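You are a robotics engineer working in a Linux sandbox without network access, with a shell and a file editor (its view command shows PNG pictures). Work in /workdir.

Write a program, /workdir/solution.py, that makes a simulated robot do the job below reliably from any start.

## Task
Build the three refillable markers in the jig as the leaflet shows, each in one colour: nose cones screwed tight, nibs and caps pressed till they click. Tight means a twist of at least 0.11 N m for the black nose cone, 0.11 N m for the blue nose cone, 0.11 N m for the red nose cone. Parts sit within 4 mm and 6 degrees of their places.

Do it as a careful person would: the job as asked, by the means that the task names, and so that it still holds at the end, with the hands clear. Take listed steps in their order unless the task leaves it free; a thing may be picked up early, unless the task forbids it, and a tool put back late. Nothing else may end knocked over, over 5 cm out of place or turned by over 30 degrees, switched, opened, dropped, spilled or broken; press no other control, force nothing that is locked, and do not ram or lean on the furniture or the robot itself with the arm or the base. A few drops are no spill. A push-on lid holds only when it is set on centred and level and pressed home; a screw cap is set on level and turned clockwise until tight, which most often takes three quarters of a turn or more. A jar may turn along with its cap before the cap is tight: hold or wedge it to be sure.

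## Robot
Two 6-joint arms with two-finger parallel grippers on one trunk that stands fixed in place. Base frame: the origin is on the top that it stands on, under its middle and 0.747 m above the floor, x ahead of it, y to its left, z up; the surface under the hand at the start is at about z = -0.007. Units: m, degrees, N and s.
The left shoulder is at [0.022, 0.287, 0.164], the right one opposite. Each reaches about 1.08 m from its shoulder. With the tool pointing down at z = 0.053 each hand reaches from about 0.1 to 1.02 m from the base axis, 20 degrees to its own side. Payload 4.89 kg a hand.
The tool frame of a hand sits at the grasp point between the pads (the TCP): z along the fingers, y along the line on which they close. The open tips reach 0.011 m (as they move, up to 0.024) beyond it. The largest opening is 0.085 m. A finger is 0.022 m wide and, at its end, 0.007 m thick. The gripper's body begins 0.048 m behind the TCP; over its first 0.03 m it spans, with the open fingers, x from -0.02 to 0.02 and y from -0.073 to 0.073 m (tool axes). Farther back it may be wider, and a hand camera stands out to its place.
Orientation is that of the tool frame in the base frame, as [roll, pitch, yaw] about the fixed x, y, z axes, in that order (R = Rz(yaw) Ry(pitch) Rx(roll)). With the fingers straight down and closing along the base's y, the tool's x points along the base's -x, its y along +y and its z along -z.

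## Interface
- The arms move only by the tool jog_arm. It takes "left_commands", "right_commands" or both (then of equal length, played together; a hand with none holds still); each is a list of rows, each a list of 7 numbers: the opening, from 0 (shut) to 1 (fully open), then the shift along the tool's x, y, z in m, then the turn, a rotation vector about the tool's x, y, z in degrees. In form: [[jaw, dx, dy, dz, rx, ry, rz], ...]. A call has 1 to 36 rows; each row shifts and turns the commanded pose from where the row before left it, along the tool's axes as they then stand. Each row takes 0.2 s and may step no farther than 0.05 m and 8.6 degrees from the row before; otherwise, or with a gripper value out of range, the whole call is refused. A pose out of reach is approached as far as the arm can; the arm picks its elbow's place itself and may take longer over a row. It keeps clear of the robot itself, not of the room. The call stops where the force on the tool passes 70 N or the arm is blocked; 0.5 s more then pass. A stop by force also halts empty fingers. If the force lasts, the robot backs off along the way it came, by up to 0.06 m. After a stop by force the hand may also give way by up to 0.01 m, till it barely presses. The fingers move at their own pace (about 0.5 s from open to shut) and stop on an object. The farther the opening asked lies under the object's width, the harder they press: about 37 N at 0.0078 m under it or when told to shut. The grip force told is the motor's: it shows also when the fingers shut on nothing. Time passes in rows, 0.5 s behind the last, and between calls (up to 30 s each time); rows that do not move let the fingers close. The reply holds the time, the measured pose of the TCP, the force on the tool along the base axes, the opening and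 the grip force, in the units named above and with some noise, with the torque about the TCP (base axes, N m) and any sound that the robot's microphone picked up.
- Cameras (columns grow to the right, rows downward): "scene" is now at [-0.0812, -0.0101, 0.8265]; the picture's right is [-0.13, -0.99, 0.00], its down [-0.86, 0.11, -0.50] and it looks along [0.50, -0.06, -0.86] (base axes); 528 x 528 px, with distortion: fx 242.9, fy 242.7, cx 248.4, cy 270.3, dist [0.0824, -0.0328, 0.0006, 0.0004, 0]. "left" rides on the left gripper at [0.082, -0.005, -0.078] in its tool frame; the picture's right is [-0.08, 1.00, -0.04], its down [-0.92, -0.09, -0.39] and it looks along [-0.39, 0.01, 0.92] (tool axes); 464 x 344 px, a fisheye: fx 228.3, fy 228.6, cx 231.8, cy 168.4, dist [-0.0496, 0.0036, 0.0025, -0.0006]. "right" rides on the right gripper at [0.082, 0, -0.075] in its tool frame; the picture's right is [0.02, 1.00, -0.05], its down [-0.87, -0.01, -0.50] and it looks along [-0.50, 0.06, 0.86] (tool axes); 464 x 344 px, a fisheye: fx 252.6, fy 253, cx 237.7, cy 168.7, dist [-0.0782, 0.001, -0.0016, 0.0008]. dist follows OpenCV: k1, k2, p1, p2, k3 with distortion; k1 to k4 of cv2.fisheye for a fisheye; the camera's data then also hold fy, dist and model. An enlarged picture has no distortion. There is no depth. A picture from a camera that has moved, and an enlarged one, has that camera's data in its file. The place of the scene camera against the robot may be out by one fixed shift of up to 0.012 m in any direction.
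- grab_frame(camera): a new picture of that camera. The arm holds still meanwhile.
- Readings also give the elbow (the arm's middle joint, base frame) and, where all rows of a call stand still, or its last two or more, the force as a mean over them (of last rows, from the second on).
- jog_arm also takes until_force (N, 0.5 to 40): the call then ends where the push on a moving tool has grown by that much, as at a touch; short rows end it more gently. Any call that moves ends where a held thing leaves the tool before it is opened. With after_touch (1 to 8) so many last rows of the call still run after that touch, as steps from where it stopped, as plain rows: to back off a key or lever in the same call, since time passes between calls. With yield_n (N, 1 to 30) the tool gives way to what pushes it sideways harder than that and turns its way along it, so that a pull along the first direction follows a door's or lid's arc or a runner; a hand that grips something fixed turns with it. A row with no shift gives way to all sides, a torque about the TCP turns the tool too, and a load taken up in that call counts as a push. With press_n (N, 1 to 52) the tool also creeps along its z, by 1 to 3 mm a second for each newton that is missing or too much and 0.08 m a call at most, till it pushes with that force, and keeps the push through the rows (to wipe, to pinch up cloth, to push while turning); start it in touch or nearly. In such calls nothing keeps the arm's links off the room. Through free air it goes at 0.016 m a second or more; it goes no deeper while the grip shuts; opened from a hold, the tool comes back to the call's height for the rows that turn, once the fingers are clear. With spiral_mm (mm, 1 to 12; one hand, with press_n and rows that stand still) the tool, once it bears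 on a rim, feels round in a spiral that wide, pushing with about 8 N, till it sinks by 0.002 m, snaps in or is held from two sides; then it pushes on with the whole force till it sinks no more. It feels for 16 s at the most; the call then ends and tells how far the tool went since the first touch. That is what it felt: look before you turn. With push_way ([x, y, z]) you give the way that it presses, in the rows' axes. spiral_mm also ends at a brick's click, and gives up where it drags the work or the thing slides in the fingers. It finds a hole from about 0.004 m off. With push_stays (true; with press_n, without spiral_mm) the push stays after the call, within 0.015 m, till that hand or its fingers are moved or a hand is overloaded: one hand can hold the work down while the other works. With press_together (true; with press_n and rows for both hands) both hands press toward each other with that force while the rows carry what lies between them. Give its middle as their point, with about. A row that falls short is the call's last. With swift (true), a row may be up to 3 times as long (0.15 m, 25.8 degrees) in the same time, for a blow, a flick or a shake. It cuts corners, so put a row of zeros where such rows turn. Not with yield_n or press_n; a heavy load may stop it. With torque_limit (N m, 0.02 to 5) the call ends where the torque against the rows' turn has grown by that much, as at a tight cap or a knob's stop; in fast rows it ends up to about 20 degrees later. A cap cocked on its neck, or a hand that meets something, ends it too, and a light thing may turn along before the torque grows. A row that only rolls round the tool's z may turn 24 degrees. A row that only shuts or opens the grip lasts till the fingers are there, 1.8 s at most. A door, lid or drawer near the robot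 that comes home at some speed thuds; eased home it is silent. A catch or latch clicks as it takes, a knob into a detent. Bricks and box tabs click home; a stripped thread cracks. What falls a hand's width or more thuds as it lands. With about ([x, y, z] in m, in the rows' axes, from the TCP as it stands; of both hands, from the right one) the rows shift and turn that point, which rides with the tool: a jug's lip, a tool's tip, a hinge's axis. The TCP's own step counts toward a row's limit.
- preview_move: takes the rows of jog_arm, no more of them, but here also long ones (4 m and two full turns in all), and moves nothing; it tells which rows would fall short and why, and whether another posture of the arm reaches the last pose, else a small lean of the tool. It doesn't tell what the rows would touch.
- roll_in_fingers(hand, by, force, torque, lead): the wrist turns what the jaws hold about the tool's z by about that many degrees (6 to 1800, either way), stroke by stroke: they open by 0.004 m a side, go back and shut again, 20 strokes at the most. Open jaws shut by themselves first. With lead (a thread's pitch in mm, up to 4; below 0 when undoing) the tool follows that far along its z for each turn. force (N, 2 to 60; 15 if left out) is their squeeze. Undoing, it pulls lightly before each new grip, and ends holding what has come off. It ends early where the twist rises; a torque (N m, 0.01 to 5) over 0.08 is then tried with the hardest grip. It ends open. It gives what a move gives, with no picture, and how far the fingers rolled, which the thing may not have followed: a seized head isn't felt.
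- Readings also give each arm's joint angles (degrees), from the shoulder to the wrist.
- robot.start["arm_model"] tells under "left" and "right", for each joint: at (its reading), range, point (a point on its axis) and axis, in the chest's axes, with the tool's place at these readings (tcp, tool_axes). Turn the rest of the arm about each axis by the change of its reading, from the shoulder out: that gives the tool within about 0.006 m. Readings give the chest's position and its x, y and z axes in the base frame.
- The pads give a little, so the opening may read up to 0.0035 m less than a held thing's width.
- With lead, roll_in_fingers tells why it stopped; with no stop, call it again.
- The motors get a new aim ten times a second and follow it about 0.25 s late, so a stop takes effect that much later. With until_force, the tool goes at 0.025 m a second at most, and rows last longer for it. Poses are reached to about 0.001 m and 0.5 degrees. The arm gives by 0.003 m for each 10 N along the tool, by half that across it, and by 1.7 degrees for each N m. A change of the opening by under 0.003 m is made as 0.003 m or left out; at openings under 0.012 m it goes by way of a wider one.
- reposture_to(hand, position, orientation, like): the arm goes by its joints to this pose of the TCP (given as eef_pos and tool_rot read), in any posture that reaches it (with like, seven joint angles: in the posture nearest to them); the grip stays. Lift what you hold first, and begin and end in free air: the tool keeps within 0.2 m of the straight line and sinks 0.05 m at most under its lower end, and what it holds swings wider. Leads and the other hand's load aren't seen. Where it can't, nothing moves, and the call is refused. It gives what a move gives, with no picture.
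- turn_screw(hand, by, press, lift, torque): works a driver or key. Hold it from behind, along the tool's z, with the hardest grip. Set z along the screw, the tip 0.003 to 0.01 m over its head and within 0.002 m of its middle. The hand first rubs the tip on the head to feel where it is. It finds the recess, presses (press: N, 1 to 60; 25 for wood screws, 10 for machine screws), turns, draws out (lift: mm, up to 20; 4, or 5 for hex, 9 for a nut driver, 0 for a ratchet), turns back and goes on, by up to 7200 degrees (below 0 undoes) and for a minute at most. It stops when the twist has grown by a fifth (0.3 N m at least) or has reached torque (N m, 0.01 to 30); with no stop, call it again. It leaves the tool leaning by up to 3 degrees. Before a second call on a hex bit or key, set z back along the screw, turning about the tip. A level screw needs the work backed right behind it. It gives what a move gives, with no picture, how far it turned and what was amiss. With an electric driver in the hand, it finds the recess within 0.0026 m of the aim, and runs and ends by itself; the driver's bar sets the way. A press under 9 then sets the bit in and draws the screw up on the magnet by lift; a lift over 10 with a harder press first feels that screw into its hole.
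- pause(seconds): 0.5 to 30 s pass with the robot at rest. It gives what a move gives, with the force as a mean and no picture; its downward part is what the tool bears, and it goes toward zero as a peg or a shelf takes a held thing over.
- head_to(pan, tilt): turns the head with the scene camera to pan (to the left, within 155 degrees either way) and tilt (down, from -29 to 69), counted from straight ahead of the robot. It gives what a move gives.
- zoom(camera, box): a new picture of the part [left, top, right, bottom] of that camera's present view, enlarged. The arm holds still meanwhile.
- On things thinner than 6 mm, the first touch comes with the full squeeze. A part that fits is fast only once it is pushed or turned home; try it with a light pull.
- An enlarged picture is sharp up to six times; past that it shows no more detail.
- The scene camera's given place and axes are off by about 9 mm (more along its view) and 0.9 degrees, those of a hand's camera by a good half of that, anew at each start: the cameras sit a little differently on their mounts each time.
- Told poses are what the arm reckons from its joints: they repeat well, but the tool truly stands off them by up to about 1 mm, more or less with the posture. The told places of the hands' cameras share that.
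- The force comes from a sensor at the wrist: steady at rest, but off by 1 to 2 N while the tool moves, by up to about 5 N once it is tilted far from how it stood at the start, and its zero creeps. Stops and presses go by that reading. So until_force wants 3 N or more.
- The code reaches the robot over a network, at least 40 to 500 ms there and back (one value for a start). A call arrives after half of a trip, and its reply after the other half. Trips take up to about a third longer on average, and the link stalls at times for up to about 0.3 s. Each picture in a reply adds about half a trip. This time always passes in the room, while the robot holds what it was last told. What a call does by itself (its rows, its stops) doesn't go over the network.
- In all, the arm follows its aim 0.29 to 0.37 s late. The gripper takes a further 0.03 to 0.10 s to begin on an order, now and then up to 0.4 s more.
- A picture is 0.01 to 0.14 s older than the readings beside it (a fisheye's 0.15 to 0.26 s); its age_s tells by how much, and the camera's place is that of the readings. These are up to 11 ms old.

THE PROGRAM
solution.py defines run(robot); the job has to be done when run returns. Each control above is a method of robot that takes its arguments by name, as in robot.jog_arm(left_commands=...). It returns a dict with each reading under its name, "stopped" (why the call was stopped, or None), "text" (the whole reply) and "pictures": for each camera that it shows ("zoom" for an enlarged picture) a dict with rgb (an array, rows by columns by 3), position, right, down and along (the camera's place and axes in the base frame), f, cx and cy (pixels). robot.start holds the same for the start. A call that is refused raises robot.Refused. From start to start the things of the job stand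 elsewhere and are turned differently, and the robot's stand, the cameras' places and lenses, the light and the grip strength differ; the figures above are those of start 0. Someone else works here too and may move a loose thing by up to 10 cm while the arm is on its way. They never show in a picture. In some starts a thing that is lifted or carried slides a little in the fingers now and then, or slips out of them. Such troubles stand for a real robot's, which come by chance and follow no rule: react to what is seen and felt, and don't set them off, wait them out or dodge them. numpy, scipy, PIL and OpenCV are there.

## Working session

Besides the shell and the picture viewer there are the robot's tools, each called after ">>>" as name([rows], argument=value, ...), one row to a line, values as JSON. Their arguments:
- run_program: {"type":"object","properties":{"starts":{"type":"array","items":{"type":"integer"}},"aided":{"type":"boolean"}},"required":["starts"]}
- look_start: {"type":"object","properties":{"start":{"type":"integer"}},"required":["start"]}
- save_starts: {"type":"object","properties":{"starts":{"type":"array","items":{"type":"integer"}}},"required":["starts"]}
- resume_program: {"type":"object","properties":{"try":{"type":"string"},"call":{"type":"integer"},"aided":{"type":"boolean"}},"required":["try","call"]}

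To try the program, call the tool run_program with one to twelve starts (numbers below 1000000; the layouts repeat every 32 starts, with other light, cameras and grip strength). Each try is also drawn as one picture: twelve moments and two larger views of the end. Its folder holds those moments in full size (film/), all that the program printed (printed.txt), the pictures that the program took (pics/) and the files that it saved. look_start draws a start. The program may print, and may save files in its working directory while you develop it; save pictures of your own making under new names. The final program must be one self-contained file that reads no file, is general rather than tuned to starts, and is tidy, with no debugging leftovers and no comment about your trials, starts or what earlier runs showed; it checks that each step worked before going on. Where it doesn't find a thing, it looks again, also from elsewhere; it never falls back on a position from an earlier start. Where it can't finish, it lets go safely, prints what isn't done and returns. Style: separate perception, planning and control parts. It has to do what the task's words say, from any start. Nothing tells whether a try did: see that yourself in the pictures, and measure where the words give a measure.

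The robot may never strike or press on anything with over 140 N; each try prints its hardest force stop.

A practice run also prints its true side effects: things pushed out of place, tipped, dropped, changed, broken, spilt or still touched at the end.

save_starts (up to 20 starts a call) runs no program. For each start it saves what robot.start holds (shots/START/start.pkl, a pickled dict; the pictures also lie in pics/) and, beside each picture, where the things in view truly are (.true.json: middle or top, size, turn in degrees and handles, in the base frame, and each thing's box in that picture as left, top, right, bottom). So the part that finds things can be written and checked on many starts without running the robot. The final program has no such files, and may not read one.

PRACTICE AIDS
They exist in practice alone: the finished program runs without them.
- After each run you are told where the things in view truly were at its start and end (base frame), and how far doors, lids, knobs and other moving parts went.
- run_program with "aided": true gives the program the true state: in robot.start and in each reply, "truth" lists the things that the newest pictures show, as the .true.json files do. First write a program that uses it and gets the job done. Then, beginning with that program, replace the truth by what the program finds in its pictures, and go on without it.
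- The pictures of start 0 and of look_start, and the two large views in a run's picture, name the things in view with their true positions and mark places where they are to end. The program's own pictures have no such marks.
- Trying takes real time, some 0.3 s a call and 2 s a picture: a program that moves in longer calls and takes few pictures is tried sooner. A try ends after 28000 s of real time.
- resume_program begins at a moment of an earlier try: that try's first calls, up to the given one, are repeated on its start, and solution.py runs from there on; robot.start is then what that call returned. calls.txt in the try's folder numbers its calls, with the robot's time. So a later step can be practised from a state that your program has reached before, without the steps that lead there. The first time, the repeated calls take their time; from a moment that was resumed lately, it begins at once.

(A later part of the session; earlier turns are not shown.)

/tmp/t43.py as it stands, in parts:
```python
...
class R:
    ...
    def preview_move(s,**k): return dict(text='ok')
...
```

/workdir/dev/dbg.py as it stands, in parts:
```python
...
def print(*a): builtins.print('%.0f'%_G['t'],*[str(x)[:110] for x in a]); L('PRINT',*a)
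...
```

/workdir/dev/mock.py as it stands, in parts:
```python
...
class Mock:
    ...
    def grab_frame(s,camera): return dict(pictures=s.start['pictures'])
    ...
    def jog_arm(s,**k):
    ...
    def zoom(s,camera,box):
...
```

```bash
cd /workdir && cat src/d_control.py
```

```text
# ======================================================================================
# Control
# ======================================================================================

ROWS_PER_CALL = 36
STILL = (0, 0, 0, 0, 0, 0)
GIVE = 0.00033  # metres that the arm gives for each newton


class Camera:
    """A camera with its place on its carrier (`mount`) and the correction found for that (`fix`)."""

    def __init__(self, robot, name, data, carrier):
        self.robot, self.name, self.data = robot, name, data
        self.told_mount = np.linalg.inv(carrier) @ frame_of(data)
        self.fix = np.eye(4)

    @property
    def mount(self):
        return self.fix @ self.told_mount

    def enlarge(self, carrier, point, radius, blockers):
        """A picture of what lies within a radius of a point."""
        p = apply(np.linalg.inv(carrier @ self.mount), point)
        off = np.arctan2(norm(p[:2]), p[2])
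        off = off if self.data["model"] == "fisheye" else np.tan(min(off, 1.3))
        middle = np.array([self.data["cx"], self.data["cy"]]) + self.data["f"] * off * unit(p[:2])
        size = np.array(self.data["rgb"].shape[1::-1])
        half = np.clip(self.data["f"] * np.arctan(radius / norm(p)), size[0] / 12, size[1] / 2 - 1)
        middle = np.clip(middle, half, size - half)
        corners = [int(v) for v in np.r_[middle - half, middle + half]]
        data = self.robot.zoom(camera=self.name, box=corners)["pictures"]["zoom"]
        rgb = cv2.GaussianBlur(data["rgb"].astype(np.float32), (0, 0), 0.7)
        picture = Picture(rgb, frame_of(data), data["f"], np.array([data["cx"], data["cy"]]), point, carrier, blockers)
        return picture.corrected(self.fix)


class Arm:
    """Moves one arm and its fingers. `readings` is shared with the other arm and kept up to date."""

    def __init__(self, robot, hand, readings):
        self.robot, self.hand, self.readings = robot, hand, readings
        self.model = ArmModel(readings["arm_model"][hand], np.array(readings["chest position"]))
        self.camera = Camera(robot, hand, readings["pictures"][hand], self.tool)
        self.opening = min(self.width, FULL_OPENING)  # as asked of the fingers
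        self.held = None  # the part in the fingers, in the tool frame
        self.clicks = 0  # heard while this arm moved

    @property
    def tool(self):
        axes = Rotation.from_euler("xyz", self.readings[f"{self.hand}_tool_rot"], degrees=True).as_matrix()
        return pose(self.readings[f"{self.hand}_eef_pos"], axes)

    @property
    def width(self):
        return self.readings[f"{self.hand}_gripper_width"]

    @property
    def force(self):
        return np.array(self.readings[f"{self.hand}_ft_force"])

    @property
    def posture(self):
        return self.model.posture(self.tool)[0]

    @property
    def squeezes(self):
        """Whether there is something between the fingers that stops them."""
        return self.width > self.opening + 0.001 and self.readings[f"{self.hand}_finger_force"] > 5

    def solids(self, tool=None):
        tool = self.tool if tool is None else tool
        return self.model.link_solids(tool) + hand_solids(tool, min(self.width, FULL_OPENING))

    def jog(self, steps, **options):
        """Plays steps (shift and turn along the tool's axes); tells why they ended early, as the options ask."""
        rows = [[float(v) for v in (self.opening / FULL_OPENING, *step)] for step in steps]
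        for first in range(0, len(rows), ROWS_PER_CALL):
            reply = self.robot.jog_arm(**{f"{self.hand}_commands": rows[first:first + ROWS_PER_CALL]}, **options)
            self.readings.update(reply)
            self.clicks += any(sound in str(reply.get("heard")) for sound in ("snap", "click"))
            stopped = reply["stopped"]
            if stopped and (not options or "left the tool" in stopped or "its limit" in stopped):
                raise Trouble(stopped)
            if stopped:
                return stopped
        return ""

    def follow(self, tools, share=1):
        moves = [np.linalg.inv(a) @ b for a, b in zip([self.tool, *tools], tools)]
        self.jog([share * np.r_[m[:3, 3], Rotation.from_matrix(m[:3, :3]).as_rotvec(degrees=True)] for m in moves])

    def travel(self, route):
        """Follows a route of postures as fast as the rows allow, easing into its end."""
        postures = [route[0]]
        for a, b in zip(route, route[1:]):
            fine = self.model.solve(np.linspace(a, b, 41))[0]
            turned = Rotation.from_matrix(fine[:-1, :3, :3].transpose(0, 2, 1) @ fine[1:, :3, :3]).magnitude()
            count = int(np.ceil(max(norm((b - a)[:3]) / 0.035, 40 * np.degrees(turned.max()) / 7.5) - 1e-6))
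            postures += list(np.linspace(a, b, count + 1)[1:]) + [b] * (count > 0)
        last = postures[max(len(postures) - 3, 0)]
        postures = postures[1:-2] + [last + share * (route[-1] - last) for share in (0.75, 1, 1, 1)]
        self.follow(list(self.model.solve(np.array(postures))[0]))

    def settle(self, tool):
        """Goes to a pose close by, and takes out the error with which it is reached; small steps overshoot."""
        for _ in range(3):
            shift, degrees = distance_between(self.tool, tool)
            if shift > 0.0006 or degrees > 0.6:
                self.follow([tool, tool], 1 if shift > 0.0018 or degrees > 1.5 else 0.6)

    def rise(self, height, step=0.01, **options):
        count = int(np.clip(np.ceil(abs(height) / step), 1, ROWS_PER_CALL))
        return self.jog([(*self.tool[2, :3] * height / count, 0, 0, 0)] * count, **options)

    def lower(self, depth, force, step=0.002):
        """Goes straight down; tells whether it met that force on the way."""
        return depth > 0 and bool(self.rise(-depth, step, until_force=force))

    def bear_down(self, force, rows, **options):
        return self.jog([STILL] * rows, press_n=force, push_way=[-float(v) for v in self.tool[2, :3]], **options)

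    def unload(self, free_force):
        """Rises just so far that the tool no longer presses; `free_force` is what it read in free air."""
        for _ in range(4):
            push = self.force[2] - free_force[2]
            if push > 2.5:
                self.jog([(*self.tool[2, :3] * push * GIVE, 0, 0, 0), STILL])

    def set_fingers(self, opening):
        self.opening = float(np.clip(opening, 0, FULL_OPENING))
        self.jog([STILL, STILL])


class Cell:
    """Both arms at the bench. One works at a time; the other waits at its side."""
    PARKS = {"left": pose((0.24, 0.78, 0.4), tool_axes(50)), "right": pose((0.36, -0.47, 0.5), tool_axes(-20))}

    def __init__(self, robot):
        readings = dict(robot.start)
        self.robot = robot
        self.arms = {hand: Arm(robot, hand, readings) for hand in HANDS}
        self.bench = Bench([arm.model for arm in self.arms.values()])
        self.whim = 0.0

    def parked(self, arm):
        return distance_between(arm.tool, self.PARKS[arm.hand])[0] < 0.02

    def space(self, arm, without=(), other_parked=True):
        other = self.arms[OTHER[arm.hand]]
        solids = [replace(solid, skin=solid.skin + (0.013 - 0.002 * self.whim if solid.name == "arm" else 0.04))
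                  for solid in other.solids(self.PARKS[other.hand] if other_parked else None)]
        return Space(arm.model, self.bench.solids(without) + solids, min(arm.width, FULL_OPENING), arm.held, self.whim)

    def _move(self, arm, tool, opening):
        space = self.space(arm, other_parked=False)
        route = find_route(replace(space, opening=max(space.opening, opening)), arm.tool, tool)
        if route is None and opening < space.opening and arm.held is None:
            arm.set_fingers(opening)
            space = self.space(arm, other_parked=False)
        if route is not None:
            arm.opening = opening
        route = route or find_route(space, arm.tool, tool)
        if route is None:
            raise Trouble(f"no free way for the {arm.hand} arm")
        arm.travel(route)
        shift, degrees = distance_between(arm.tool, tool)
        if shift > 0.015 or degrees > 5:
            raise Trouble(f"the {arm.hand} hand did not get to its place")
        if arm.opening != opening:
            arm.set_fingers(opening)

    def park(self, arm):
        if not self.parked(arm):
            self._move(arm, self.PARKS[arm.hand], FULL_OPENING)

    def go(self, arm, tool, opening=None):
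        """Takes the tool to a pose, clear of everything known; empty fingers go to the opening on the way."""
        self.park(self.arms[OTHER[arm.hand]])
        self._move(arm, tool, arm.opening if opening is None else opening)

    def clear_the_view(self):
        for arm in self.arms.values():
            arm.rise(max(0.4 - arm.tool[2, 3], 0), 0.03)
        for arm in self.arms.values():
            self.park(arm)

    def blockers(self):
        return [solid for arm in self.arms.values() for solid in arm.solids() if solid.name != "camera"]

    def picture(self, arm, point, radius):
        return arm.camera.enlarge(arm.tool, point, radius, self.blockers())
```

```bash
cd /workdir && head -c 29000 src/e2_builder.py
```

```text
TOUCH = 4  # newtons that tell a touch
TIGHT = 0.16  # newton metres to which a nose cone is turned: what is asked, with room for the sensor's error
TRIES = 7  # for each part
PECKS = [0 * X, *(0.0012 * direction(heading) for heading in (0, 120, 240, 60, 180, 300))]  # round a hole's middle


class Builder:
    """Builds the markers step by step, and checks each part before it goes on."""

    def __init__(self, robot):
        self.cell = Cell(robot)
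        self.bench, self.scout = self.cell.bench, Scout(self.cell)
        self.troubles = (Trouble, robot.Refused)
        self.done = set()  # the names of the parts that are home and checked

    def build(self):
        self.scout.survey()
        colours = list(self.bench.jig.colours)
        for kind in STEPS:
            for attempt in range(TRIES):
                self.cell.whim = min(attempt, 3)
                missing = [colour for colour in colours if f"{colour} {kind}" not in self.done]
                if missing and attempt in (2, 5):
                    self.attempt("a new look round", self.scout.survey)
                for colour in missing:
                    self.attempt(f"{colour} {kind}", self.add, kind, colour)
            colours = [colour for colour in colours if f"{colour} {kind}" in self.done]

    def attempt(self, what, action, *arguments):
        try:
            action(*arguments)
        except self.troubles as trouble:
            print(f"{what}: {trouble}")
        self.bench.cloth_give = 0.0

    def finish(self):
        """Takes the hands clear of the work, and tells what is left to do."""
        for arm in sorted(self.cell.arms.values(), key=self.cell.parked):
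            try:
                self.cell.park(arm)
            except self.troubles:
                arm.rise(0.1)
        missing = [f"{colour} {kind}" for kind in STEPS for colour in COLOURS if f"{colour} {kind}" not in self.done]
        print("Not done: " + ", ".join(missing) if missing else "All three markers are built.")

    def add(self, kind, colour):
        """Brings a part to its marker unless it is there already, drives it home, and checks it."""
        heights, clicked = self.bench.heights[colour], False
        if not (kind in heights and self.is_on(kind, colour)):
            clicked = self.bring(kind, colour)
        part = self.bench.marker(colour)[-1]
        if kind == "cone":
            self.screw(part)
        elif heights[kind] > 2.5 and not clicked:
            self.press(part)
        heights[kind] = STEPS[kind].seat
        if not self.is_on(kind, colour):
            raise Trouble("it is not on its marker")
        self.done.add(part.name)

    def is_on(self, kind, colour):
        """Whether the last part of a marker is really there; if not, it counts as lost."""
        if self.scout.see_marker(colour):
            return True
        self.scout.lose(f"{colour} {kind}", self.bench.jig.floor(colour))
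        del self.bench.heights[colour][kind]
        return False

    def best_plan(self, part, planner, *more):
        """The better of both arms' plans for a part: (cost, arm, grasp)."""
        best = (np.inf, None, None)
        for arm in self.cell.arms.values():
            parked = self.cell.parked(arm)
            start = arm.model.posture(pose(part.centre + UP * 0.1, tool_axes(0)))[0] if parked else arm.posture
            grasp = planner(self.cell.space(arm, [part.name]), self.bench, part, start, *more)
            if grasp and grasp.cost + 0.7 * parked < best[0]:
                best = (grasp.cost + 0.7 * parked, arm, grasp)
        return best

    def choose(self, part, bearable):
        """An arm and a grasp to build a part in or, where that costs more than is bearable, to move it first."""
        for give in (0, 0.008, 0.016, 0.06):
            self.bench.cloth_give = give
            best = self.best_plan(part, plan_building)
            if best[0] > bearable:
                moving = self.best_plan(part, plan_moving, lambda laid: self.best_plan(laid, plan_building)[0])
                best = min(best, moving, key=lambda plan: plan[0])
            if best[0] < np.inf or gap_to(self.bench.cloths, part.surface()) >= 0.05:
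                break
        return best[1:]

    def bring(self, kind, colour):
        """Puts a loose part on its marker; tells whether it has clicked home already."""
        for moves in range(3):
            part, pictures = self.scout.find(kind, colour)
            arm, grasp = self.choose(part, 3.5 + 2 * moves)
            if grasp is None:
                self.make_room(part)
                continue
            clicked = self.carry(arm, grasp, part, pictures)
            if grasp.lay_at is None:
                return clicked
        raise Trouble("the fingers cannot get at it")

    def make_room(self, part):
        """Moves the nearest other part away from one that the fingers cannot get at."""
        gap = lambda other: gap_to(other.solids(), part.surface())
        others = [other for other in self.bench.loose.values() if other.name != part.name and gap(other) < 0.03]
        for other in sorted(others, key=gap):
            other, pictures = self.scout.find(other.kind, other.colour)
            _, arm, grasp = self.best_plan(other, plan_moving, lambda laid: 0)
            if grasp is not None:
                return self.carry(arm, grasp, other, pictures)
        raise Trouble("the fingers cannot get at it")

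    def carry(self, arm, grasp, part, pictures):
        """Takes a part to where the grasp is meant for. If that fails, it goes back to where it was."""
        grasp = self.reach(arm, grasp, part, pictures)
        try:
            self.lift(arm, grasp, self.bench.loose[part.name])
            if grasp.lay_at is None:
                return self.insert(arm)
            return self.lay_down(arm, grasp.lay_at, grasp.opening)
        finally:
            if arm.held is not None:
                self.take_back(arm, grasp)

    def reach(self, arm, grasp, part, pictures):
        """Sets the open fingers round a part; returns the grasp as the last look has corrected it."""
        self.cell.go(arm, shifted(grasp.tool, UP * HOVER), grasp.opening)
        motion = self.scout.confirm(arm, part, pictures)
        self.bench.loose[part.name], tool = part.moved(motion), motion @ grasp.tool
        arm.settle(shifted(tool, UP * (HOVER - 0.005)))
        arm.lower(HOVER - 0.005, TOUCH, 0.0025)
        if arm.tool[2, 3] > tool[2, 3] + 0.002:
            arm.rise(HOVER)
            raise Trouble("the fingers met something on their way down")
        arm.settle(shifted(tool, UP * max(arm.tool[2, 3] - tool[2, 3] - 0.0007, 0)))
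        return replace(grasp, tool=tool)

    def lift(self, arm, grasp, part):
        """Grips a part, gently if it is a thin cap, and lifts it clear."""
        arm.set_fingers(grasp.width - (0.005 if part.kind == "cap" else 0.012))
        if not arm.squeezes or not -0.005 < arm.width - grasp.width < 0.002:
            arm.set_fingers(grasp.opening)
            arm.rise(HOVER)
            raise Trouble("the fingers did not get it")
        held = part.moved(np.linalg.inv(arm.tool))
        by_ends = abs(held.axis[1]) > 0.7
        arm.held = held.placed(held.centre * [1, 0, 1], held.axis if by_ends else unit(held.axis * [1, 0, 1]))
        del self.bench.loose[part.name]
        arm.rise(HOVER + 0.01 * (part.kind == "cartridge"))

    def let_go(self, arm, opening):
        """Opens the fingers and takes them up past the part; returns the part as it was left."""
        part, arm.held = arm.held.moved(arm.tool), None
        arm.set_fingers(opening)
        lowest = apply(arm.tool, hand_balls(round(opening * 1000))[0][:, :3])[:, 2].min()
        arm.rise(part.surface()[:, 2].max() + 0.012 - lowest)
        return part

    def lay_down(self, arm, tool, opening):
        rise = HOVER + 0.01 * (arm.held.kind == "cartridge")
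        self.cell.go(arm, shifted(tool, UP * rise))
        for aside in PECKS:
            arm.settle(shifted(tool, UP * rise + aside))
            arm.lower(rise + 0.001, TOUCH)
            if arm.tool[2, 3] < tool[2, 3] + 0.008:
                break
        part = self.let_go(arm, opening)
        self.bench.loose[part.name] = part

    def take_back(self, arm, grasp):
        """Lays the held part down where it came from, or failing that right below; notes it as lost if it fell."""
        try:
            if arm.squeezes:
                self.lay_down(arm, grasp.tool, grasp.opening)
        finally:
            if arm.held is not None and arm.squeezes:
                while arm.tool[2, 3] > self.bench.board.table and not arm.lower(0.07, TOUCH):
                    continue
                part = self.let_go(arm, grasp.opening)
                self.bench.loose[part.name] = part
            elif arm.held is not None:
                part, arm.held = arm.held.moved(arm.tool), None
                self.scout.lose(part.name, part.centre)
                heights = self.bench.heights[part.colour]
                is_next = part.kind == list(STEPS)[len(heights)]
                if is_next and norm((part.foot - self.bench.jig.floor(part.colour))[:2]) < 0.015:
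                    heights[part.kind] = STEPS[part.kind].rest  # it may have fallen into its place

    def line_up(self, arm):
        """Takes the held part to just above its marker, after a look at both; returns the tool's pose at the entry."""
        cell, bench, held = self.cell, self.bench, arm.held
        cost, entry = plan_setting(cell.space(arm), bench, held, arm.posture)
        _, points, hiders = self.scout.landmarks(held.colour)
        tools, costs = waiting_poses(entry)
        start = arm.model.posture(entry)
        _, tool = plan_view(cell.space(arm), arm.camera.mount, start, tools, costs, points, hiders, 0.004)
        if cost == np.inf or tool is None:
            raise Trouble("there is no room at the marker")
        cell.go(arm, tool)
        aside = self.scout.see_target(arm, held.colour)
        self.scout.see_held(arm)
        target = bench.in_marker(held.kind, held.colour, STEPS[held.kind].entry)
        entry = shifted(brought_to(entry, arm.held, target), aside)
        cell.go(arm, shifted(entry, UP * 0.012))
        return entry

    def insert(self, arm):
        """Puts the held part in or on its marker, as far as it goes in the fingers; tells whether it clicked home."""
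        kind, colour, step = arm.held.kind, arm.held.colour, STEPS[arm.held.kind]
        opening, clicks = 2 * arm.held.radius + 0.01, arm.clicks

        def above(height):
            return arm.held.moved(arm.tool).foot[2] - self.bench.in_marker(kind, colour, height).foot[2]

        for aside in PECKS[:4]:
            entry = shifted(self.line_up(arm), aside)
            arm.settle(shifted(entry, UP * 0.005))
            lowest = entry[2, 3] - free_depth(replace(self.cell.space(arm), opening=opening), entry, above(step.seat))
            for force, pace in ((TOUCH, 0.0015), (2 * TOUCH, 0.001)):
                if above(step.caught) > 0:
                    arm.lower(min(above(step.caught) + 0.004, arm.tool[2, 3] - lowest), force, pace)
            if above(step.caught) > 0:
                arm.bear_down(10, 5, spiral_mm=4)
            if above(step.caught) <= 0:
                break
            arm.rise(0.015 - above(step.entry))
        else:
            raise Trouble("it did not go in")
        arm.lower(arm.tool[2, 3] - lowest, 16 if kind in ("cartridge", "nib") else TOUCH, 0.001)
        clicked = arm.clicks > clicks and above(step.seat) < 0.002
        self.bench.heights[colour][kind] = self.bench.height_of(arm.held.moved(arm.tool))
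        self.let_go(arm, opening)
        return clicked

    def press(self, part):
        """Presses a part home with the shut finger tips, no harder than it takes."""
        arm, tool = self.plan_over(part, part.top[2] + tip_reach(0), np.arange(-150, 151, 15), False)
        tool = shifted(tool, tool[:3, 1] * 0.0035 * (part.kind == "nib"))
        self.cell.go(arm, shifted(tool, UP * 0.015), 0.0)
        arm.settle(shifted(tool, UP * 0.008))
        home = self.bench.in_marker(part.kind, part.colour, STEPS[part.kind].seat).top[2] + tip_reach(0)
        free_force, clicks = arm.force, arm.clicks
        for force in (22, 38, 52):
            if force <= 40:
                arm.lower(arm.tool[2, 3] - home + force * GIVE + 0.003, force, 0.001)
            else:
                arm.bear_down(force, 10)
            arm.unload(free_force)
            seated = abs(arm.tool[2, 3] - home) < 0.002
            if arm.clicks > clicks or seated and force > {"barrel": 0, "cartridge": 30}.get(part.kind, np.inf):
                break
        self.bench.heights[part.colour][part.kind] += (arm.tool[2, 3] - tool[2, 3]) * 1000 / part.scale
        arm.rise(0.02)
        if arm.clicks == clicks and not seated:
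            raise Trouble("it did not go home")

    def plan_over(self, part, height, rolls, all_rolls):
        """The arm and the pose, with one of the wrist's rolls, to point the fingers down at a part in the jig."""
        for arm in self.scout.arms_for(part.top):
            tools = arm.model.solve([(*part.top[:2], height, 0, 0, roll) for roll in rolls])[0]
            costs = ease(replace(self.cell.space(arm, [part.name]), opening=0.03), tools, arm.posture, 0.03, 0.003)
            if (costs.max() if all_rolls else costs.min()) < np.inf:
                return arm, tools[0 if all_rolls else costs.argmin()]
        raise Trouble("there is no room over the marker")

    def screw(self, cone):
        """Turns a nose cone by its neck till it is tight. Pressing down wedges the barrel against the jig's floor."""
        shoulder, neck = cone.profile[5]
        grip_height = lambda part: part.at(shoulder)[2] + tip_reach(2 * neck) + 0.001
        home = grip_height(self.bench.in_marker("cone", cone.colour, STEPS["cone"].seat))
        arm, tool = self.plan_over(cone, grip_height(cone), np.arange(160, -161, -20), True)
        opening, snug, tight = 2 * neck + 0.012, False, False
        self.cell.go(arm, shifted(tool, UP * 0.025), opening)
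        arm.settle(shifted(tool, UP * 0.02))
        free_force = arm.force
        arm.lower(0.02, TOUCH)
        try:
            for stroke in range(12):
                arm.settle(tool)
                arm.set_fingers(0)
                if not abs(arm.width - 2 * neck) < 0.004:
                    raise Trouble("the fingers did not get its neck")
                slowly = snug or stroke >= 5
                force, degrees, limit = (35 if stroke < 7 else 50, 4, TIGHT) if slowly else (15, 20, 0.06)
                arm.bear_down(force, 5)
                rows = [(0, 0, 0, 0, 0, degrees)] * min(320 // degrees, ROWS_PER_CALL)
                stopped = "torque" in arm.jog(rows, press_n=force, torque_limit=limit)
                snug, tight = snug or stopped, slowly and stopped
                arm.unload(free_force)
                tool[2, 3] = arm.tool[2, 3]
                if tight:
                    break
                arm.set_fingers(opening)
                back = arm.posture[5] - 160
                count = int(abs(back) / 20) + 1
                arm.jog([(0, 0, -0.002, 0, 0, 0)] + [(0, 0, 0, 0, 0, back / count)] * count + [STILL] * 2)
        finally:
            self.bench.heights[cone.colour]["cone"] += (tool[2, 3] - grip_height(cone)) * 1000 / cone.scale
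            arm.unload(free_force)
            arm.set_fingers(opening)
            arm.rise(0.03)
        if not tight or tool[2, 3] > home + 0.003:
            raise Trouble("it did not screw down tight")


def run(robot):
    builder = Builder(robot)
    try:
        builder.build()
    except builder.troubles as trouble:
        print(f"Giving up: {trouble}")
    builder.finish()
```

```bash
cd /workdir && cat dev/dbg.py; cat dev/ed.py; cat /tmp/t47.py; cat dev/rep.py; cat dev/seg.sh
```

```text
# ---- debugging wrapper
import pickle,time,builtins,sys,traceback,os
np.set_printoptions(precision=4,suppress=True,linewidth=250)
_LOG=open('log.txt','a',buffering=1); _G=dict(t=0,n=0,truth={},depth=0,recs=[],np=0)
_KN={'barrel':'barrel','cartridge':'ink cartridge','cone':'nose cone','nib':'felt nib','cap':'broad cap'}
def L(*a): builtins.print('%6.1f #%d'%(_G['t'],_G['n']),' '*_G['depth'],*a,file=_LOG)
def print(*a): builtins.print('%.0f'%_G['t'],*[str(x)[:110] for x in a]); L('PRINT',*a)
def _tr(p):
    t=_G['truth'].get(p.colour+' '+_KN.get(p.kind,''))
    return '' if t is None else 'err%s tilt%s'%(((p.centre-t['centre'])*1000).round(1),t.get('tilt'))
def _s(x):
    if isinstance(x,Part): return '<%s %s ax%s %s>'%(x.name,x.centre,x.axis.round(2),_tr(x))
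    if isinstance(x,Arm): return x.hand
    if isinstance(x,Grasp): return '<G c%.1f m%.1f w%.0f %s>'%(x.cost,(x.opening-x.width)*500,x.width*1000,'MOVE' if x.lay_at is not None else '')
    if isinstance(x,Picture): return 'pic%s'%_ID.get(id(x.rgb))
    if isinstance(x,np.ndarray): return str(x[:3,3]) if x.shape==(4,4) else (str(x) if x.size<7 else 'arr')
    if isinstance(x,(list,tuple)): return '['+' '.join(_s(y) for y in x[:4])+']'
    if isinstance(x,float): return '%.4g'%x
    return str(x) if isinstance(x,(str,int,bool,np.bool_,type(None))) else '.'
_ID={}
class _Spy:
    def __init__(s,r): s.r=r; s.start=r.start; s.Refused=r.Refused
    def __getattr__(s,n):
        def f(**k):
            x=getattr(s.r,n)(**k); _G['n']+=1; _G['t']=x.get('time_s',_G['t'])
            if n=='zoom': _G['truth']={t['name']:t for t in x.get('truth',[])}; _G['raw']=x['pictures']['zoom']['rgb']
            if n=='jog_arm':
                h='left' if 'left_commands' in k else 'right'; o={a:b for a,b in k.items() if 'commands' not in a and a!='push_way'}
                ex=[y[:130] for y in x['text'].split('\n') if not y.startswith(('left_','right_','time_s','chest','head')) and 'joints allow' not in y]
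                L('    jog',h[0],len(k[h+'_commands']),o or '',x[h+'_eef_pos'],x[h+'_joint angles'][6],'F',x[h+'_ft_force'],'M',x[h+'_ft_torque'][2],'w',x[h+'_gripper_width'],x[h+'_finger_force'],*ex)
            x.pop('truth',None); return x
        return f
def _wrap(o,n,enter=True):
    f=getattr(o,n)
    def g(*a,**k):
        if enter: L('>',n,*[_s(x) for x in a[1:]])
        _G['depth']+=1; t=time.process_time()
        try: r=f(*a,**k)
        except Exception as e: _G['depth']-=1; L('!',n,repr(e)[:150]); raise
        _G['depth']-=1
        if r is not None or not enter: L('<',n,_s(r),'cpu%.1f'%(time.process_time()-t))
        return r
    setattr(o,n,g)
for _n in 'add reach lift insert let_go lay_down take_back press screw make_room'.split(): _wrap(Builder,_n)
for _n in 'survey jig_is_in_place calibrate_hand look_over inspect confirm see_held see_target see_marker'.split(): _wrap(Scout,_n)
_enl=Camera.enlarge
def _enlarge(s,carrier,point,radius,blockers):
    p=_enl(s,carrier,point,radius,blockers); _G['np']+=1; _ID[id(p.rgb)]=_G['np']; b=_G['b']
    fr=sys._getframe(1); names=[]
    while fr: names.append(fr.f_code.co_name); fr=fr.f_back
    tag=next((n for n in names if n in('inspect','confirm','see_held','see_target','see_marker','look_over','calibrate_hand','find_jig')),'?')
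    pickle.dump(dict(n=_G['np'],call=_G['n'],tag=tag,cam=s.name,rgb=cv2.imencode('.png',_G['raw'])[1],frame=p.frame,f=p.f,middle=p.middle,carrier=carrier,truth=_G['truth'],point=point,state=_state(b)),_PK); _PK.flush()
    L('    pic',_G['np'],tag,s.name,'d%.2f el%.0f'%(norm(p.place-point),90-angle_between(p.place-point,UP))); return p
Camera.enlarge=_enlarge; _PK=open('pics.pkl','wb')
def _state(b):
    P=lambda p:None if p is None else (p.kind,p.colour,p.scale,p.foot,p.axis); n=b.bench; S=lambda l:[vars(x) for x in l]
    return dict(arms={h:(a.tool,a.width,P(a.held),a.camera.fix,a.camera.told_mount,a.opening) for h,a in b.cell.arms.items()},jig=n.jig and vars(n.jig),board=n.board and vars(n.board),leaflet=S(n.leaflet),cloths=S(n.cloths),
      loose=[P(p) for p in n.loose.values()],heights={c:dict(h) for c,h in n.heights.items()},axes=dict(n.axes),done=set(b.done),job=_G.get('job'))
_add=Builder.add
def _add2(s,kind,colour): _G['job']=(kind,colour); pickle.dump(dict(tag='add',call=_G['n'],state=_state(s)),_PK); return _add(s,kind,colour)
Builder.add=_add2
def _spy_fn(n,fmt,callers):
    f=globals()[n]
    def g(*a,**k):
        r=f(*a,**k)
        if sys._getframe(1).f_code.co_name in callers: L('  ',n,fmt(r,*a))
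        return r
    globals()[n]=g
_spy_fn('locate',lambda r,*a:_s(r),('inspect',)); _spy_fn('fit_held',lambda r,*a:_s(r)+' was '+_tr(a[0]),('see_held',))
_spy_fn('fit_outlines',lambda r,*a:'%.2f n%d %s %s'%(r.match,r.count,((apply(r.motion,a[0][-1].top)-a[0][-1].top)*1000).round(1),_s(a[0][-1].moved(r.motion))),('confirm','see_marker','see_target'))
_spy_fn('best_set',lambda r,*a:' '.join('%s %.2f %s'%(p.name,next(s for s,q in a[0] if q is p),p.centre.round(3)) for p in r),('survey',))
_spy_fn('find_leaflet',lambda r,*a:_s(r),('place_leaflet',))
_init=Builder.__init__
def _init2(s,r): _init(s,r); _G['b']=s
Builder.__init__=_init2; _run=run
def run(robot):
    pickle.dump({k:v for k,v in robot.start.items()},open('start.pkl','wb')); T0=time.time()
    try: _run(_Spy(robot))
    except Exception: L(traceback.format_exc()); builtins.print(traceback.format_exc()[-700:])
    L('END real %.0f cpu %.0f'%(time.time()-T0,time.process_time()))
def sub(f,*pairs):
    s=open(f).read()
    for a,b in zip(pairs[::2],pairs[1::2]):
        assert a in s,(f,a); s=s.replace(a,b)
    open(f,'w').write(s)
def cut(f,a,b,new):
    s=open(f).read(); i=s.index(a); j=s.index(b,i+1) if b else len(s); open(f,'w').write(s[:i]+new+s[j:])
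exec(open('/workdir/dev/rep.py').read())
r=[r for r in recs('/workdir/runs/036_start63') if r.get('n')==30][0]
for d in ((0,0,0),(0,0.005,0),(-.005,0.01,0),(0,0,-.01),(0,0.008,-.01)):
  for whim in (0,2):
    b=restore(r); M=pose(d,np.eye(3)); n=b.bench; n.loose={k:p.moved(M) for k,p in n.loose.items()}; n.jig=replace(n.jig,frame=M@n.jig.frame); n.board=replace(n.board,frame=M@n.board.frame); b.cell.whim=whim
    part=n.loose['blue barrel']; t=time.time(); arm,g=b.choose(part,3.5)
    print(d,whim,arm and arm.hand,g and (round(g.cost,1),g.opening,arm.model.posture(g.tool).round(3),g.lay_at is not None and g.lay_at[:3,3]),round(time.time()-t,1))
    if g:
        sp=replace(b.cell.space(arm),opening=g.opening); rt=find_route(sp,Cell.PARKS[arm.hand],shifted(g.tool,UP*HOVER)); print('   route',rt is not None); break
exec(open('/workdir/dev/lib.py').read())
def recs(d):
    f=open(d+'/pics.pkl','rb'); R=[]
    while 1:
        try: r=pickle.load(f)
        except Exception: break
        r['dir']=d; R.append(r)
    return R
_ST={}
class _Rob:
    Refused=KeyError
    def __init__(s,d): s.start=_ST.get(d) or _ST.setdefault(d,pickle.load(open(d+'/start.pkl','rb')))
def restore(r):
    b=Builder(_Rob(r['dir'])); s=r['state']; n=b.bench; P=lambda x:x and Part(*x)
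    for h,(tool,w,held,fix,mount,op) in s['arms'].items():
        a=b.cell.arms[h]; a.readings.update({h+'_eef_pos':tool[:3,3],h+'_tool_rot':Rotation.from_matrix(tool[:3,:3]).as_euler('xyz',degrees=True),h+'_gripper_width':w,h+'_finger_force':37*bool(held)}); a.held=P(held); a.camera.fix=fix; a.opening=op
    n.jig=s['jig'] and Jig(**s['jig']); n.board=s['board'] and Board(**s['board']); n.leaflet=[Solid(**x) for x in s['leaflet']]; n.cloths=[Solid(**x) for x in s['cloths']]
    n.loose={p.name:p for p in map(P,s['loose'])}; n.heights={c:dict(h) for c,h in s['heights'].items()} if 'heights' in s else {c:{x[0]:n.height_of(P(x)) for x in m} for c,m in s['markers'].items()}; n.axes=dict(s.get('axes',n.axes)); n.unseen=[]
    return b
def picture(r,b=None):
    b=b or restore(r); raw=cv2.imdecode(r['rgb'],1)
    return Picture(cv2.GaussianBlur(raw.astype(np.float32),(0,0),0.7),r['frame'],r['f'],r['middle'],r['point'],r['carrier'],b.cell.blockers())
def sheet(ims,out,cols=6,size=260):
    T=[]
    for im,t in ims:
        im=cv2.resize(im,(size,size),interpolation=cv2.INTER_AREA)
        for i,l in enumerate(t.split('\n')): cv2.putText(im,l,(2,12+13*i),0,0.42,(0,0,0),3); cv2.putText(im,l,(2,12+13*i),0,0.42,(0,255,255),1)
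        T.append(im)
    while len(T)%cols: T.append(T[0]*0)
    cv2.imwrite(out,np.vstack([np.hstack(T[i:i+cols]) for i in range(0,len(T),cols)]))
def lab(r): return r['dir'].split('start')[1]+':%d'%r['n']
def allrecs(pat): return [r for d in sorted(glob.glob('/workdir/runs/'+pat+'_*')) for r in recs(d)]
#!/bin/bash
# seg.sh RUN START FROM TO [grep -v pattern]
sed -E 's/ +/ /g; s/stopped in row ([0-9]+) \((left|right) hand\): /STOP\1 /; s/the force on the tool changed.*/force/; s/the torque grew.*/torque/; s/(until_|_limit|press_n)//g' /workdir/runs/$1_start$2/log.txt | awk -v a=$3 -v b=$4 '{n=substr($2,2)+0; if(n>=a && n<=b) {$1=""; print}}' | grep -Ev "${5:-xxxx}" | tr -d "'," | sed -E 's/([ \[-])0\./\1./g; s/ cpu[0-9.]+//' | cut -c1-${W:-200}
```

```bash
cd /workdir && head -3 runs/039_start95/calls.txt | cut -c1-300; wc -l runs/039_start95/calls.txt; sed -n 20,130p runs/039_start95/calls.txt | cut -c1-170
```

```text
1 1.1 s jog_arm
2 2.3 s jog_arm
3 8.0 s jog_arm
882 runs/039_start95/calls.txt
20 37.3 s jog_arm
21 37.5 s zoom
22 37.7 s zoom
23 40.6 s jog_arm
24 40.7 s zoom
25 40.9 s zoom
26 45.4 s jog_arm
27 58.7 s jog_arm
28 58.8 s zoom
29 62.6 s jog_arm
30 62.7 s zoom
31 65.7 s jog_arm
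32 65.8 s zoom
33 70.2 s jog_arm
34 70.3 s zoom
35 73.5 s jog_arm
36 73.6 s zoom
37 77.9 s jog_arm
38 78.0 s zoom
39 78.2 s zoom
40 80.9 s jog_arm
41 81.0 s zoom
42 81.2 s zoom
43 105.0 s jog_arm
44 105.1 s zoom
45 113.6 s jog_arm
46 113.8 s zoom
47 123.2 s jog_arm
48 130.3 s jog_arm
49 130.4 s zoom
50 131.8 s jog_arm
51 133.0 s jog_arm
52 134.2 s jog_arm
53 137.4 s jog_arm
54 138.7 s jog_arm
55 140.3 s jog_arm
56 146.1 s jog_arm
57 146.3 s zoom
58 146.5 s zoom
59 148.6 s jog_arm
60 149.8 s jog_arm
61 154.3 s jog_arm
62 157.5 s jog_arm
63 158.9 s jog_arm
64 161.0 s jog_arm
65 166.7 s jog_arm
66 166.8 s zoom
67 170.2 s jog_arm
68 170.3 s zoom
69 175.2 s jog_arm
70 183.0 s jog_arm
71 183.1 s zoom
72 186.7 s jog_arm
73 186.8 s zoom
74 196.8 s jog_arm
75 198.4 s jog_arm
76 205.9 s jog_arm
77 206.0 s zoom
78 207.4 s jog_arm
79 208.6 s jog_arm
80 209.7 s jog_arm
81 212.8 s jog_arm
82 214.3 s jog_arm
83 221.5 s jog_arm
84 229.8 s jog_arm
85 231.6 s jog_arm
86 231.7 s zoom
87 239.2 s jog_arm
88 239.4 s zoom
89 247.1 s jog_arm
90 247.2 s zoom
91 248.6 s jog_arm
92 249.7 s jog_arm
93 252.9 s jog_arm
94 254.1 s jog_arm
95 255.2 s jog_arm
96 256.6 s jog_arm
97 258.2 s jog_arm
98 264.1 s jog_arm
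99 264.3 s zoom
100 264.5 s zoom
101 266.4 s jog_arm
102 267.6 s jog_arm
103 268.8 s jog_arm
104 273.6 s jog_arm
105 276.7 s jog_arm
106 278.0 s jog_arm
107 280.2 s jog_arm
108 285.5 s jog_arm
109 285.6 s zoom
110 288.9 s jog_arm
111 289.1 s zoom
112 292.1 s jog_arm
113 292.2 s zoom
114 295.9 s jog_arm
115 296.0 s zoom
116 307.6 s jog_arm
117 309.1 s jog_arm
118 317.8 s jog_arm
119 317.9 s zoom
120 319.2 s jog_arm
121 322.4 s jog_arm
122 323.9 s jog_arm
123 330.6 s jog_arm
124 330.7 s zoom
125 333.8 s jog_arm
126 333.9 s zoom
127 334.1 s zoom
128 340.9 s jog_arm
129 341.0 s zoom
130 341.2 s zoom
```

```bash
cd /workdir && cat src/*.py > solution.py && cat >> solution.py <<'EOF'


def run(robot):
    np.set_printoptions(precision=4, suppress=True, linewidth=200)
    r = robot.start
    print({k: r[k] for k in r if k.startswith('left')})
    axes = Rotation.from_euler("xyz", r["left_tool_rot"], degrees=True).as_matrix()
    o = r['left_gripper_width'] / 0.085
    rows = [[o, *[float(v) for v in -axes[2] * 0.0025], 0, 0, 0]] * 12
    print(robot.preview_move(left_commands=rows)['text'][:900])
    x = robot.jog_arm(left_commands=rows, until_force=4)
    print(x['text'][:1500])
    robot.grab_frame(camera='left')
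    robot.zoom(camera='scene', box=[60, 250, 200, 390])
EOF
```

```text
(no output)
```

>>> resume_program(try="039_start95", call=80)

```text
start 95: the program crashed; ended at 210 s after 1 calls; force stops 0; side effects: the hand isn't clear of rm barrel blue; picture: runs/041_start95/film.png
truly, at the start (base frame, m): black barrel middle [0.152, 0.169, 0.027], turned 99.0 degrees; black ink cartridge middle [0.301, 0.193, 0.064], turned -149.0 degrees; blue barrel middle [0.132, 0.293, 0.027], turned 99.0 degrees; blue ink cartridge middle [0.281, 0.317, 0.064], turned -103.0 degrees; red barrel middle [0.142, 0.231, 0.027], turned 99.0 degrees; red ink cartridge middle [0.291, 0.255, 0.064], turned 38.0 degrees; black nose cone middle [0.269, -0.363, 0.022], turned 119.0 degrees; black felt nib middle [0.188, -0.375, 0.012], turned -24.0 degrees; black broad cap middle [0.343, -0.353, 0.021], turned 159.0 degrees; blue nose cone middle [0.377, -0.085, 0.022], turned 161.0 degrees; blue felt nib middle [0.195, -0.257, 0.012], turned -5.0 degrees; blue broad cap middle [0.357, -0.202, 0.021], turned -172.0 degrees; red nose cone middle [0.467, -0.305, 0.022], turned 96.0 degrees; red felt nib middle [0.18, -0.191, 0.012], turned -49.0 degrees; red broad cap middle [0.384, 0.152, 0.021], turned 149.0 degrees; refillable marker leaflet middle [0.508, 0.241, 0.131], turned -81.0 degrees
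truly, at the end (base frame, m): black barrel middle [0.152, 0.169, 0.027], turned 99.0 degrees; black ink cartridge middle [0.301, 0.192, 0.064], turned -149.0 degrees; blue barrel middle [0.132, 0.293, 0.027], turned 99.0 degrees; blue ink cartridge middle [0.281, 0.317, 0.064], turned -103.0 degrees; red barrel middle [0.3, -0.073, 0.064], turned 180.0 degrees; red ink cartridge middle [0.291, 0.255, 0.064], turned 38.0 degrees; black nose cone middle [0.266, -0.365, 0.021], turned -151.0 degrees; black felt nib middle [0.189, -0.375, 0.012], turned 32.0 degrees; black broad cap middle [0.341, -0.351, 0.021], turned 144.0 degrees; blue nose cone middle [0.376, -0.087, 0.022], turned -109.0 degrees; blue felt nib middle [0.194, -0.258, 0.012], turned -117.0 degrees; blue broad cap middle [0.354, -0.202, 0.021], turned -171.0 degrees; red nose cone middle [0.465, -0.305, 0.022], turned -175.0 degrees; red felt nib middle [0.18, -0.191, 0.012], turned -1.0 degrees; red broad cap middle [0.383, 0.149, 0.021], turned -116.0 degrees; marker parts board middle [0.263, 0.0, 0.02], turned -81.0 degrees
{'left_eef_pos': [0.2397, 0.7807, 0.399], 'left_tool_rot': [179.9, 0.1, -129.9], 'left_ft_force': [-0.1, -0.8, 0.5], 'left_ft_torque': [0.12, -0.04, 0.0], 'left_gripper_width': 0.0852, 'left_finger_force': 0.1, 'left_joint angles': [-82.9, -14.6, 0.0, 95.0, 80.5, 90.0, -32.8], 'left_elbow': [0.0541, 0.3131, 0.5751]}
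Traceback (most recent call last):
  File "solution.py", line 2176, in run
    print(robot.preview_move(left_commands=rows)['text'][:900])
          ~~~~~~~~~~~~~~~~~~^^^^^^^^^^^^^^^^^^^^
Refused: 1.0023529411764704 is not a number from 0 to 1
```

```bash
cd /workdir && cat src/*.py > solution.py && cat >> solution.py <<'EOF'


def run(robot):
    np.set_printoptions(precision=4, suppress=True, linewidth=200)
    r = robot.start
    print({k: r[k] for k in r if k.startswith('right')})
    axes = Rotation.from_euler("xyz", r["right_tool_rot"], degrees=True).as_matrix()
    o = min(1, r['right_gripper_width'] / 0.085)
    rows = [[o, *[float(v) for v in -axes[2] * 0.0025], 0, 0, 0]] * 12
    print(robot.preview_move(right_commands=rows)['text'][:900])
    x = robot.jog_arm(right_commands=rows, until_force=4)
    print(x['text'][:1500])
    robot.grab_frame(camera='right')
    robot.zoom(camera='scene', box=[60, 250, 200, 390])
EOF
```

```text
(no output)
```

>>> resume_program(try="039_start95", call=80)

```text
start 95: the program ran to its end; ended at 213 s after 4 calls; force stops 0; side effects: rm board is still touched; picture: runs/042_start95/film.png
truly, at the start (base frame, m): black barrel middle [0.152, 0.169, 0.027], turned 99.0 degrees; black ink cartridge middle [0.301, 0.193, 0.064], turned -149.0 degrees; blue barrel middle [0.132, 0.293, 0.027], turned 99.0 degrees; blue ink cartridge middle [0.281, 0.317, 0.064], turned -103.0 degrees; red barrel middle [0.142, 0.231, 0.027], turned 99.0 degrees; red ink cartridge middle [0.291, 0.255, 0.064], turned 38.0 degrees; black nose cone middle [0.269, -0.363, 0.022], turned 119.0 degrees; black felt nib middle [0.188, -0.375, 0.012], turned -24.0 degrees; black broad cap middle [0.343, -0.353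, 0.021], turned 159.0 degrees; blue nose cone middle [0.377, -0.085, 0.022], turned 161.0 degrees; blue felt nib middle [0.195, -0.257, 0.012], turned -5.0 degrees; blue broad cap middle [0.357, -0.202, 0.021], turned -172.0 degrees; red nose cone middle [0.467, -0.305, 0.022], turned 96.0 degrees; red felt nib middle [0.18, -0.191, 0.012], turned -49.0 degrees; red broad cap middle [0.384, 0.152, 0.021], turned 149.0 degrees; refillable marker leaflet middle [0.508, 0.241, 0.131], turned -81.0 degrees
truly, at the end (base frame, m): black barrel middle [0.152, 0.169, 0.027], turned 99.0 degrees; black ink cartridge middle [0.301, 0.192, 0.064], turned -149.0 degrees; blue barrel middle [0.132, 0.293, 0.027], turned 99.0 degrees; blue ink cartridge middle [0.281, 0.317, 0.064], turned -103.0 degrees; red barrel middle [0.3, -0.073, 0.064], turned 180.0 degrees; red ink cartridge middle [0.291, 0.255, 0.064], turned 38.0 degrees; black broad cap middle [0.341, -0.351, 0.021], turned 144.0 degrees; blue nose cone middle [0.376, -0.087, 0.022], turned -109.0 degrees; blue broad cap middle [0.354, -0.202, 0.021], turned -171.0 degrees; red nose cone middle [0.465, -0.305, 0.022], turned -175.0 degrees; red broad cap middle [0.383, 0.149, 0.021], turned -116.0 degrees; marker parts board middle [0.263, 0.0, 0.02], turned -81.0 degrees; marker jig middle [0.282, 0.003, 0.028], turned -81.0 degrees; refillable marker leaflet middle [0.508, 0.241, 0.131], turned -81.0 degrees
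{'right_eef_pos': [0.107, 0.2852, 0.0754], 'right_tool_rot': [163.9, 41.3, 178.2], 'right_ft_force': [-1.3, -1.0, 0.3], 'right_ft_torque': [0.09, -0.11, 0.04], 'right_gripper_width': 0.03, 'right_finger_force': 0.1, 'right_joint angles': [87.7, 39.3, 0.0, 96.0, 156.7, 129.1, 75.8], 'right_elbow': [0.0639, -0.151, 0.4932], "right joints allow a turn about the tool's z of": [70.0, -220.0]}
every row is in reach
time_s: 212.9
left_eef_pos: [0.2397, 0.7807, 0.399]
left_tool_rot: [179.9, 0.1, -129.9]
left_ft_force: [-0.3, -0.7, 0.5]
left_ft_torque: [0.12, -0.07, 0.0]
left_gripper_width: 0.0852
left_finger_force: 0.0
left_joint angles: [-82.9, -14.6, 0.0, 95.0, 80.5, 90.0, -32.8]
left_elbow: [0.0541, 0.3131, 0.5751]
right_eef_pos: [0.107, 0.2854, 0.0507]
right_tool_rot: [164.0, 41.3, 178.2]
right_ft_force: [-1.1, -1.1, 0.5]
right_ft_torque: [0.1, -0.09, 0.07]
right_gripper_width: 0.03
right_finger_force: 0.1
right_joint angles: [87.7, 41.8, 0.0, 96.2, 159.4, 129.2, 75.7]
right_elbow: [0.0642, -0.137, 0.4809]
right joints allow a turn about the tool's z of: [70.0, 0.0]
chest position: [-0.0, -0.0001, 0.164]
chest axes: [[1.0, 0.0, 0.0], [0.0, 1.0, 0.0], [0.0, 0.0, 1.0]]
head pan, tilt: [-8.0, 59.9]
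stopped in row 12 (right hand): the force on the tool changed by as much as was asked; the commanded pose now lies on the row's line, as far along as the tool got
```

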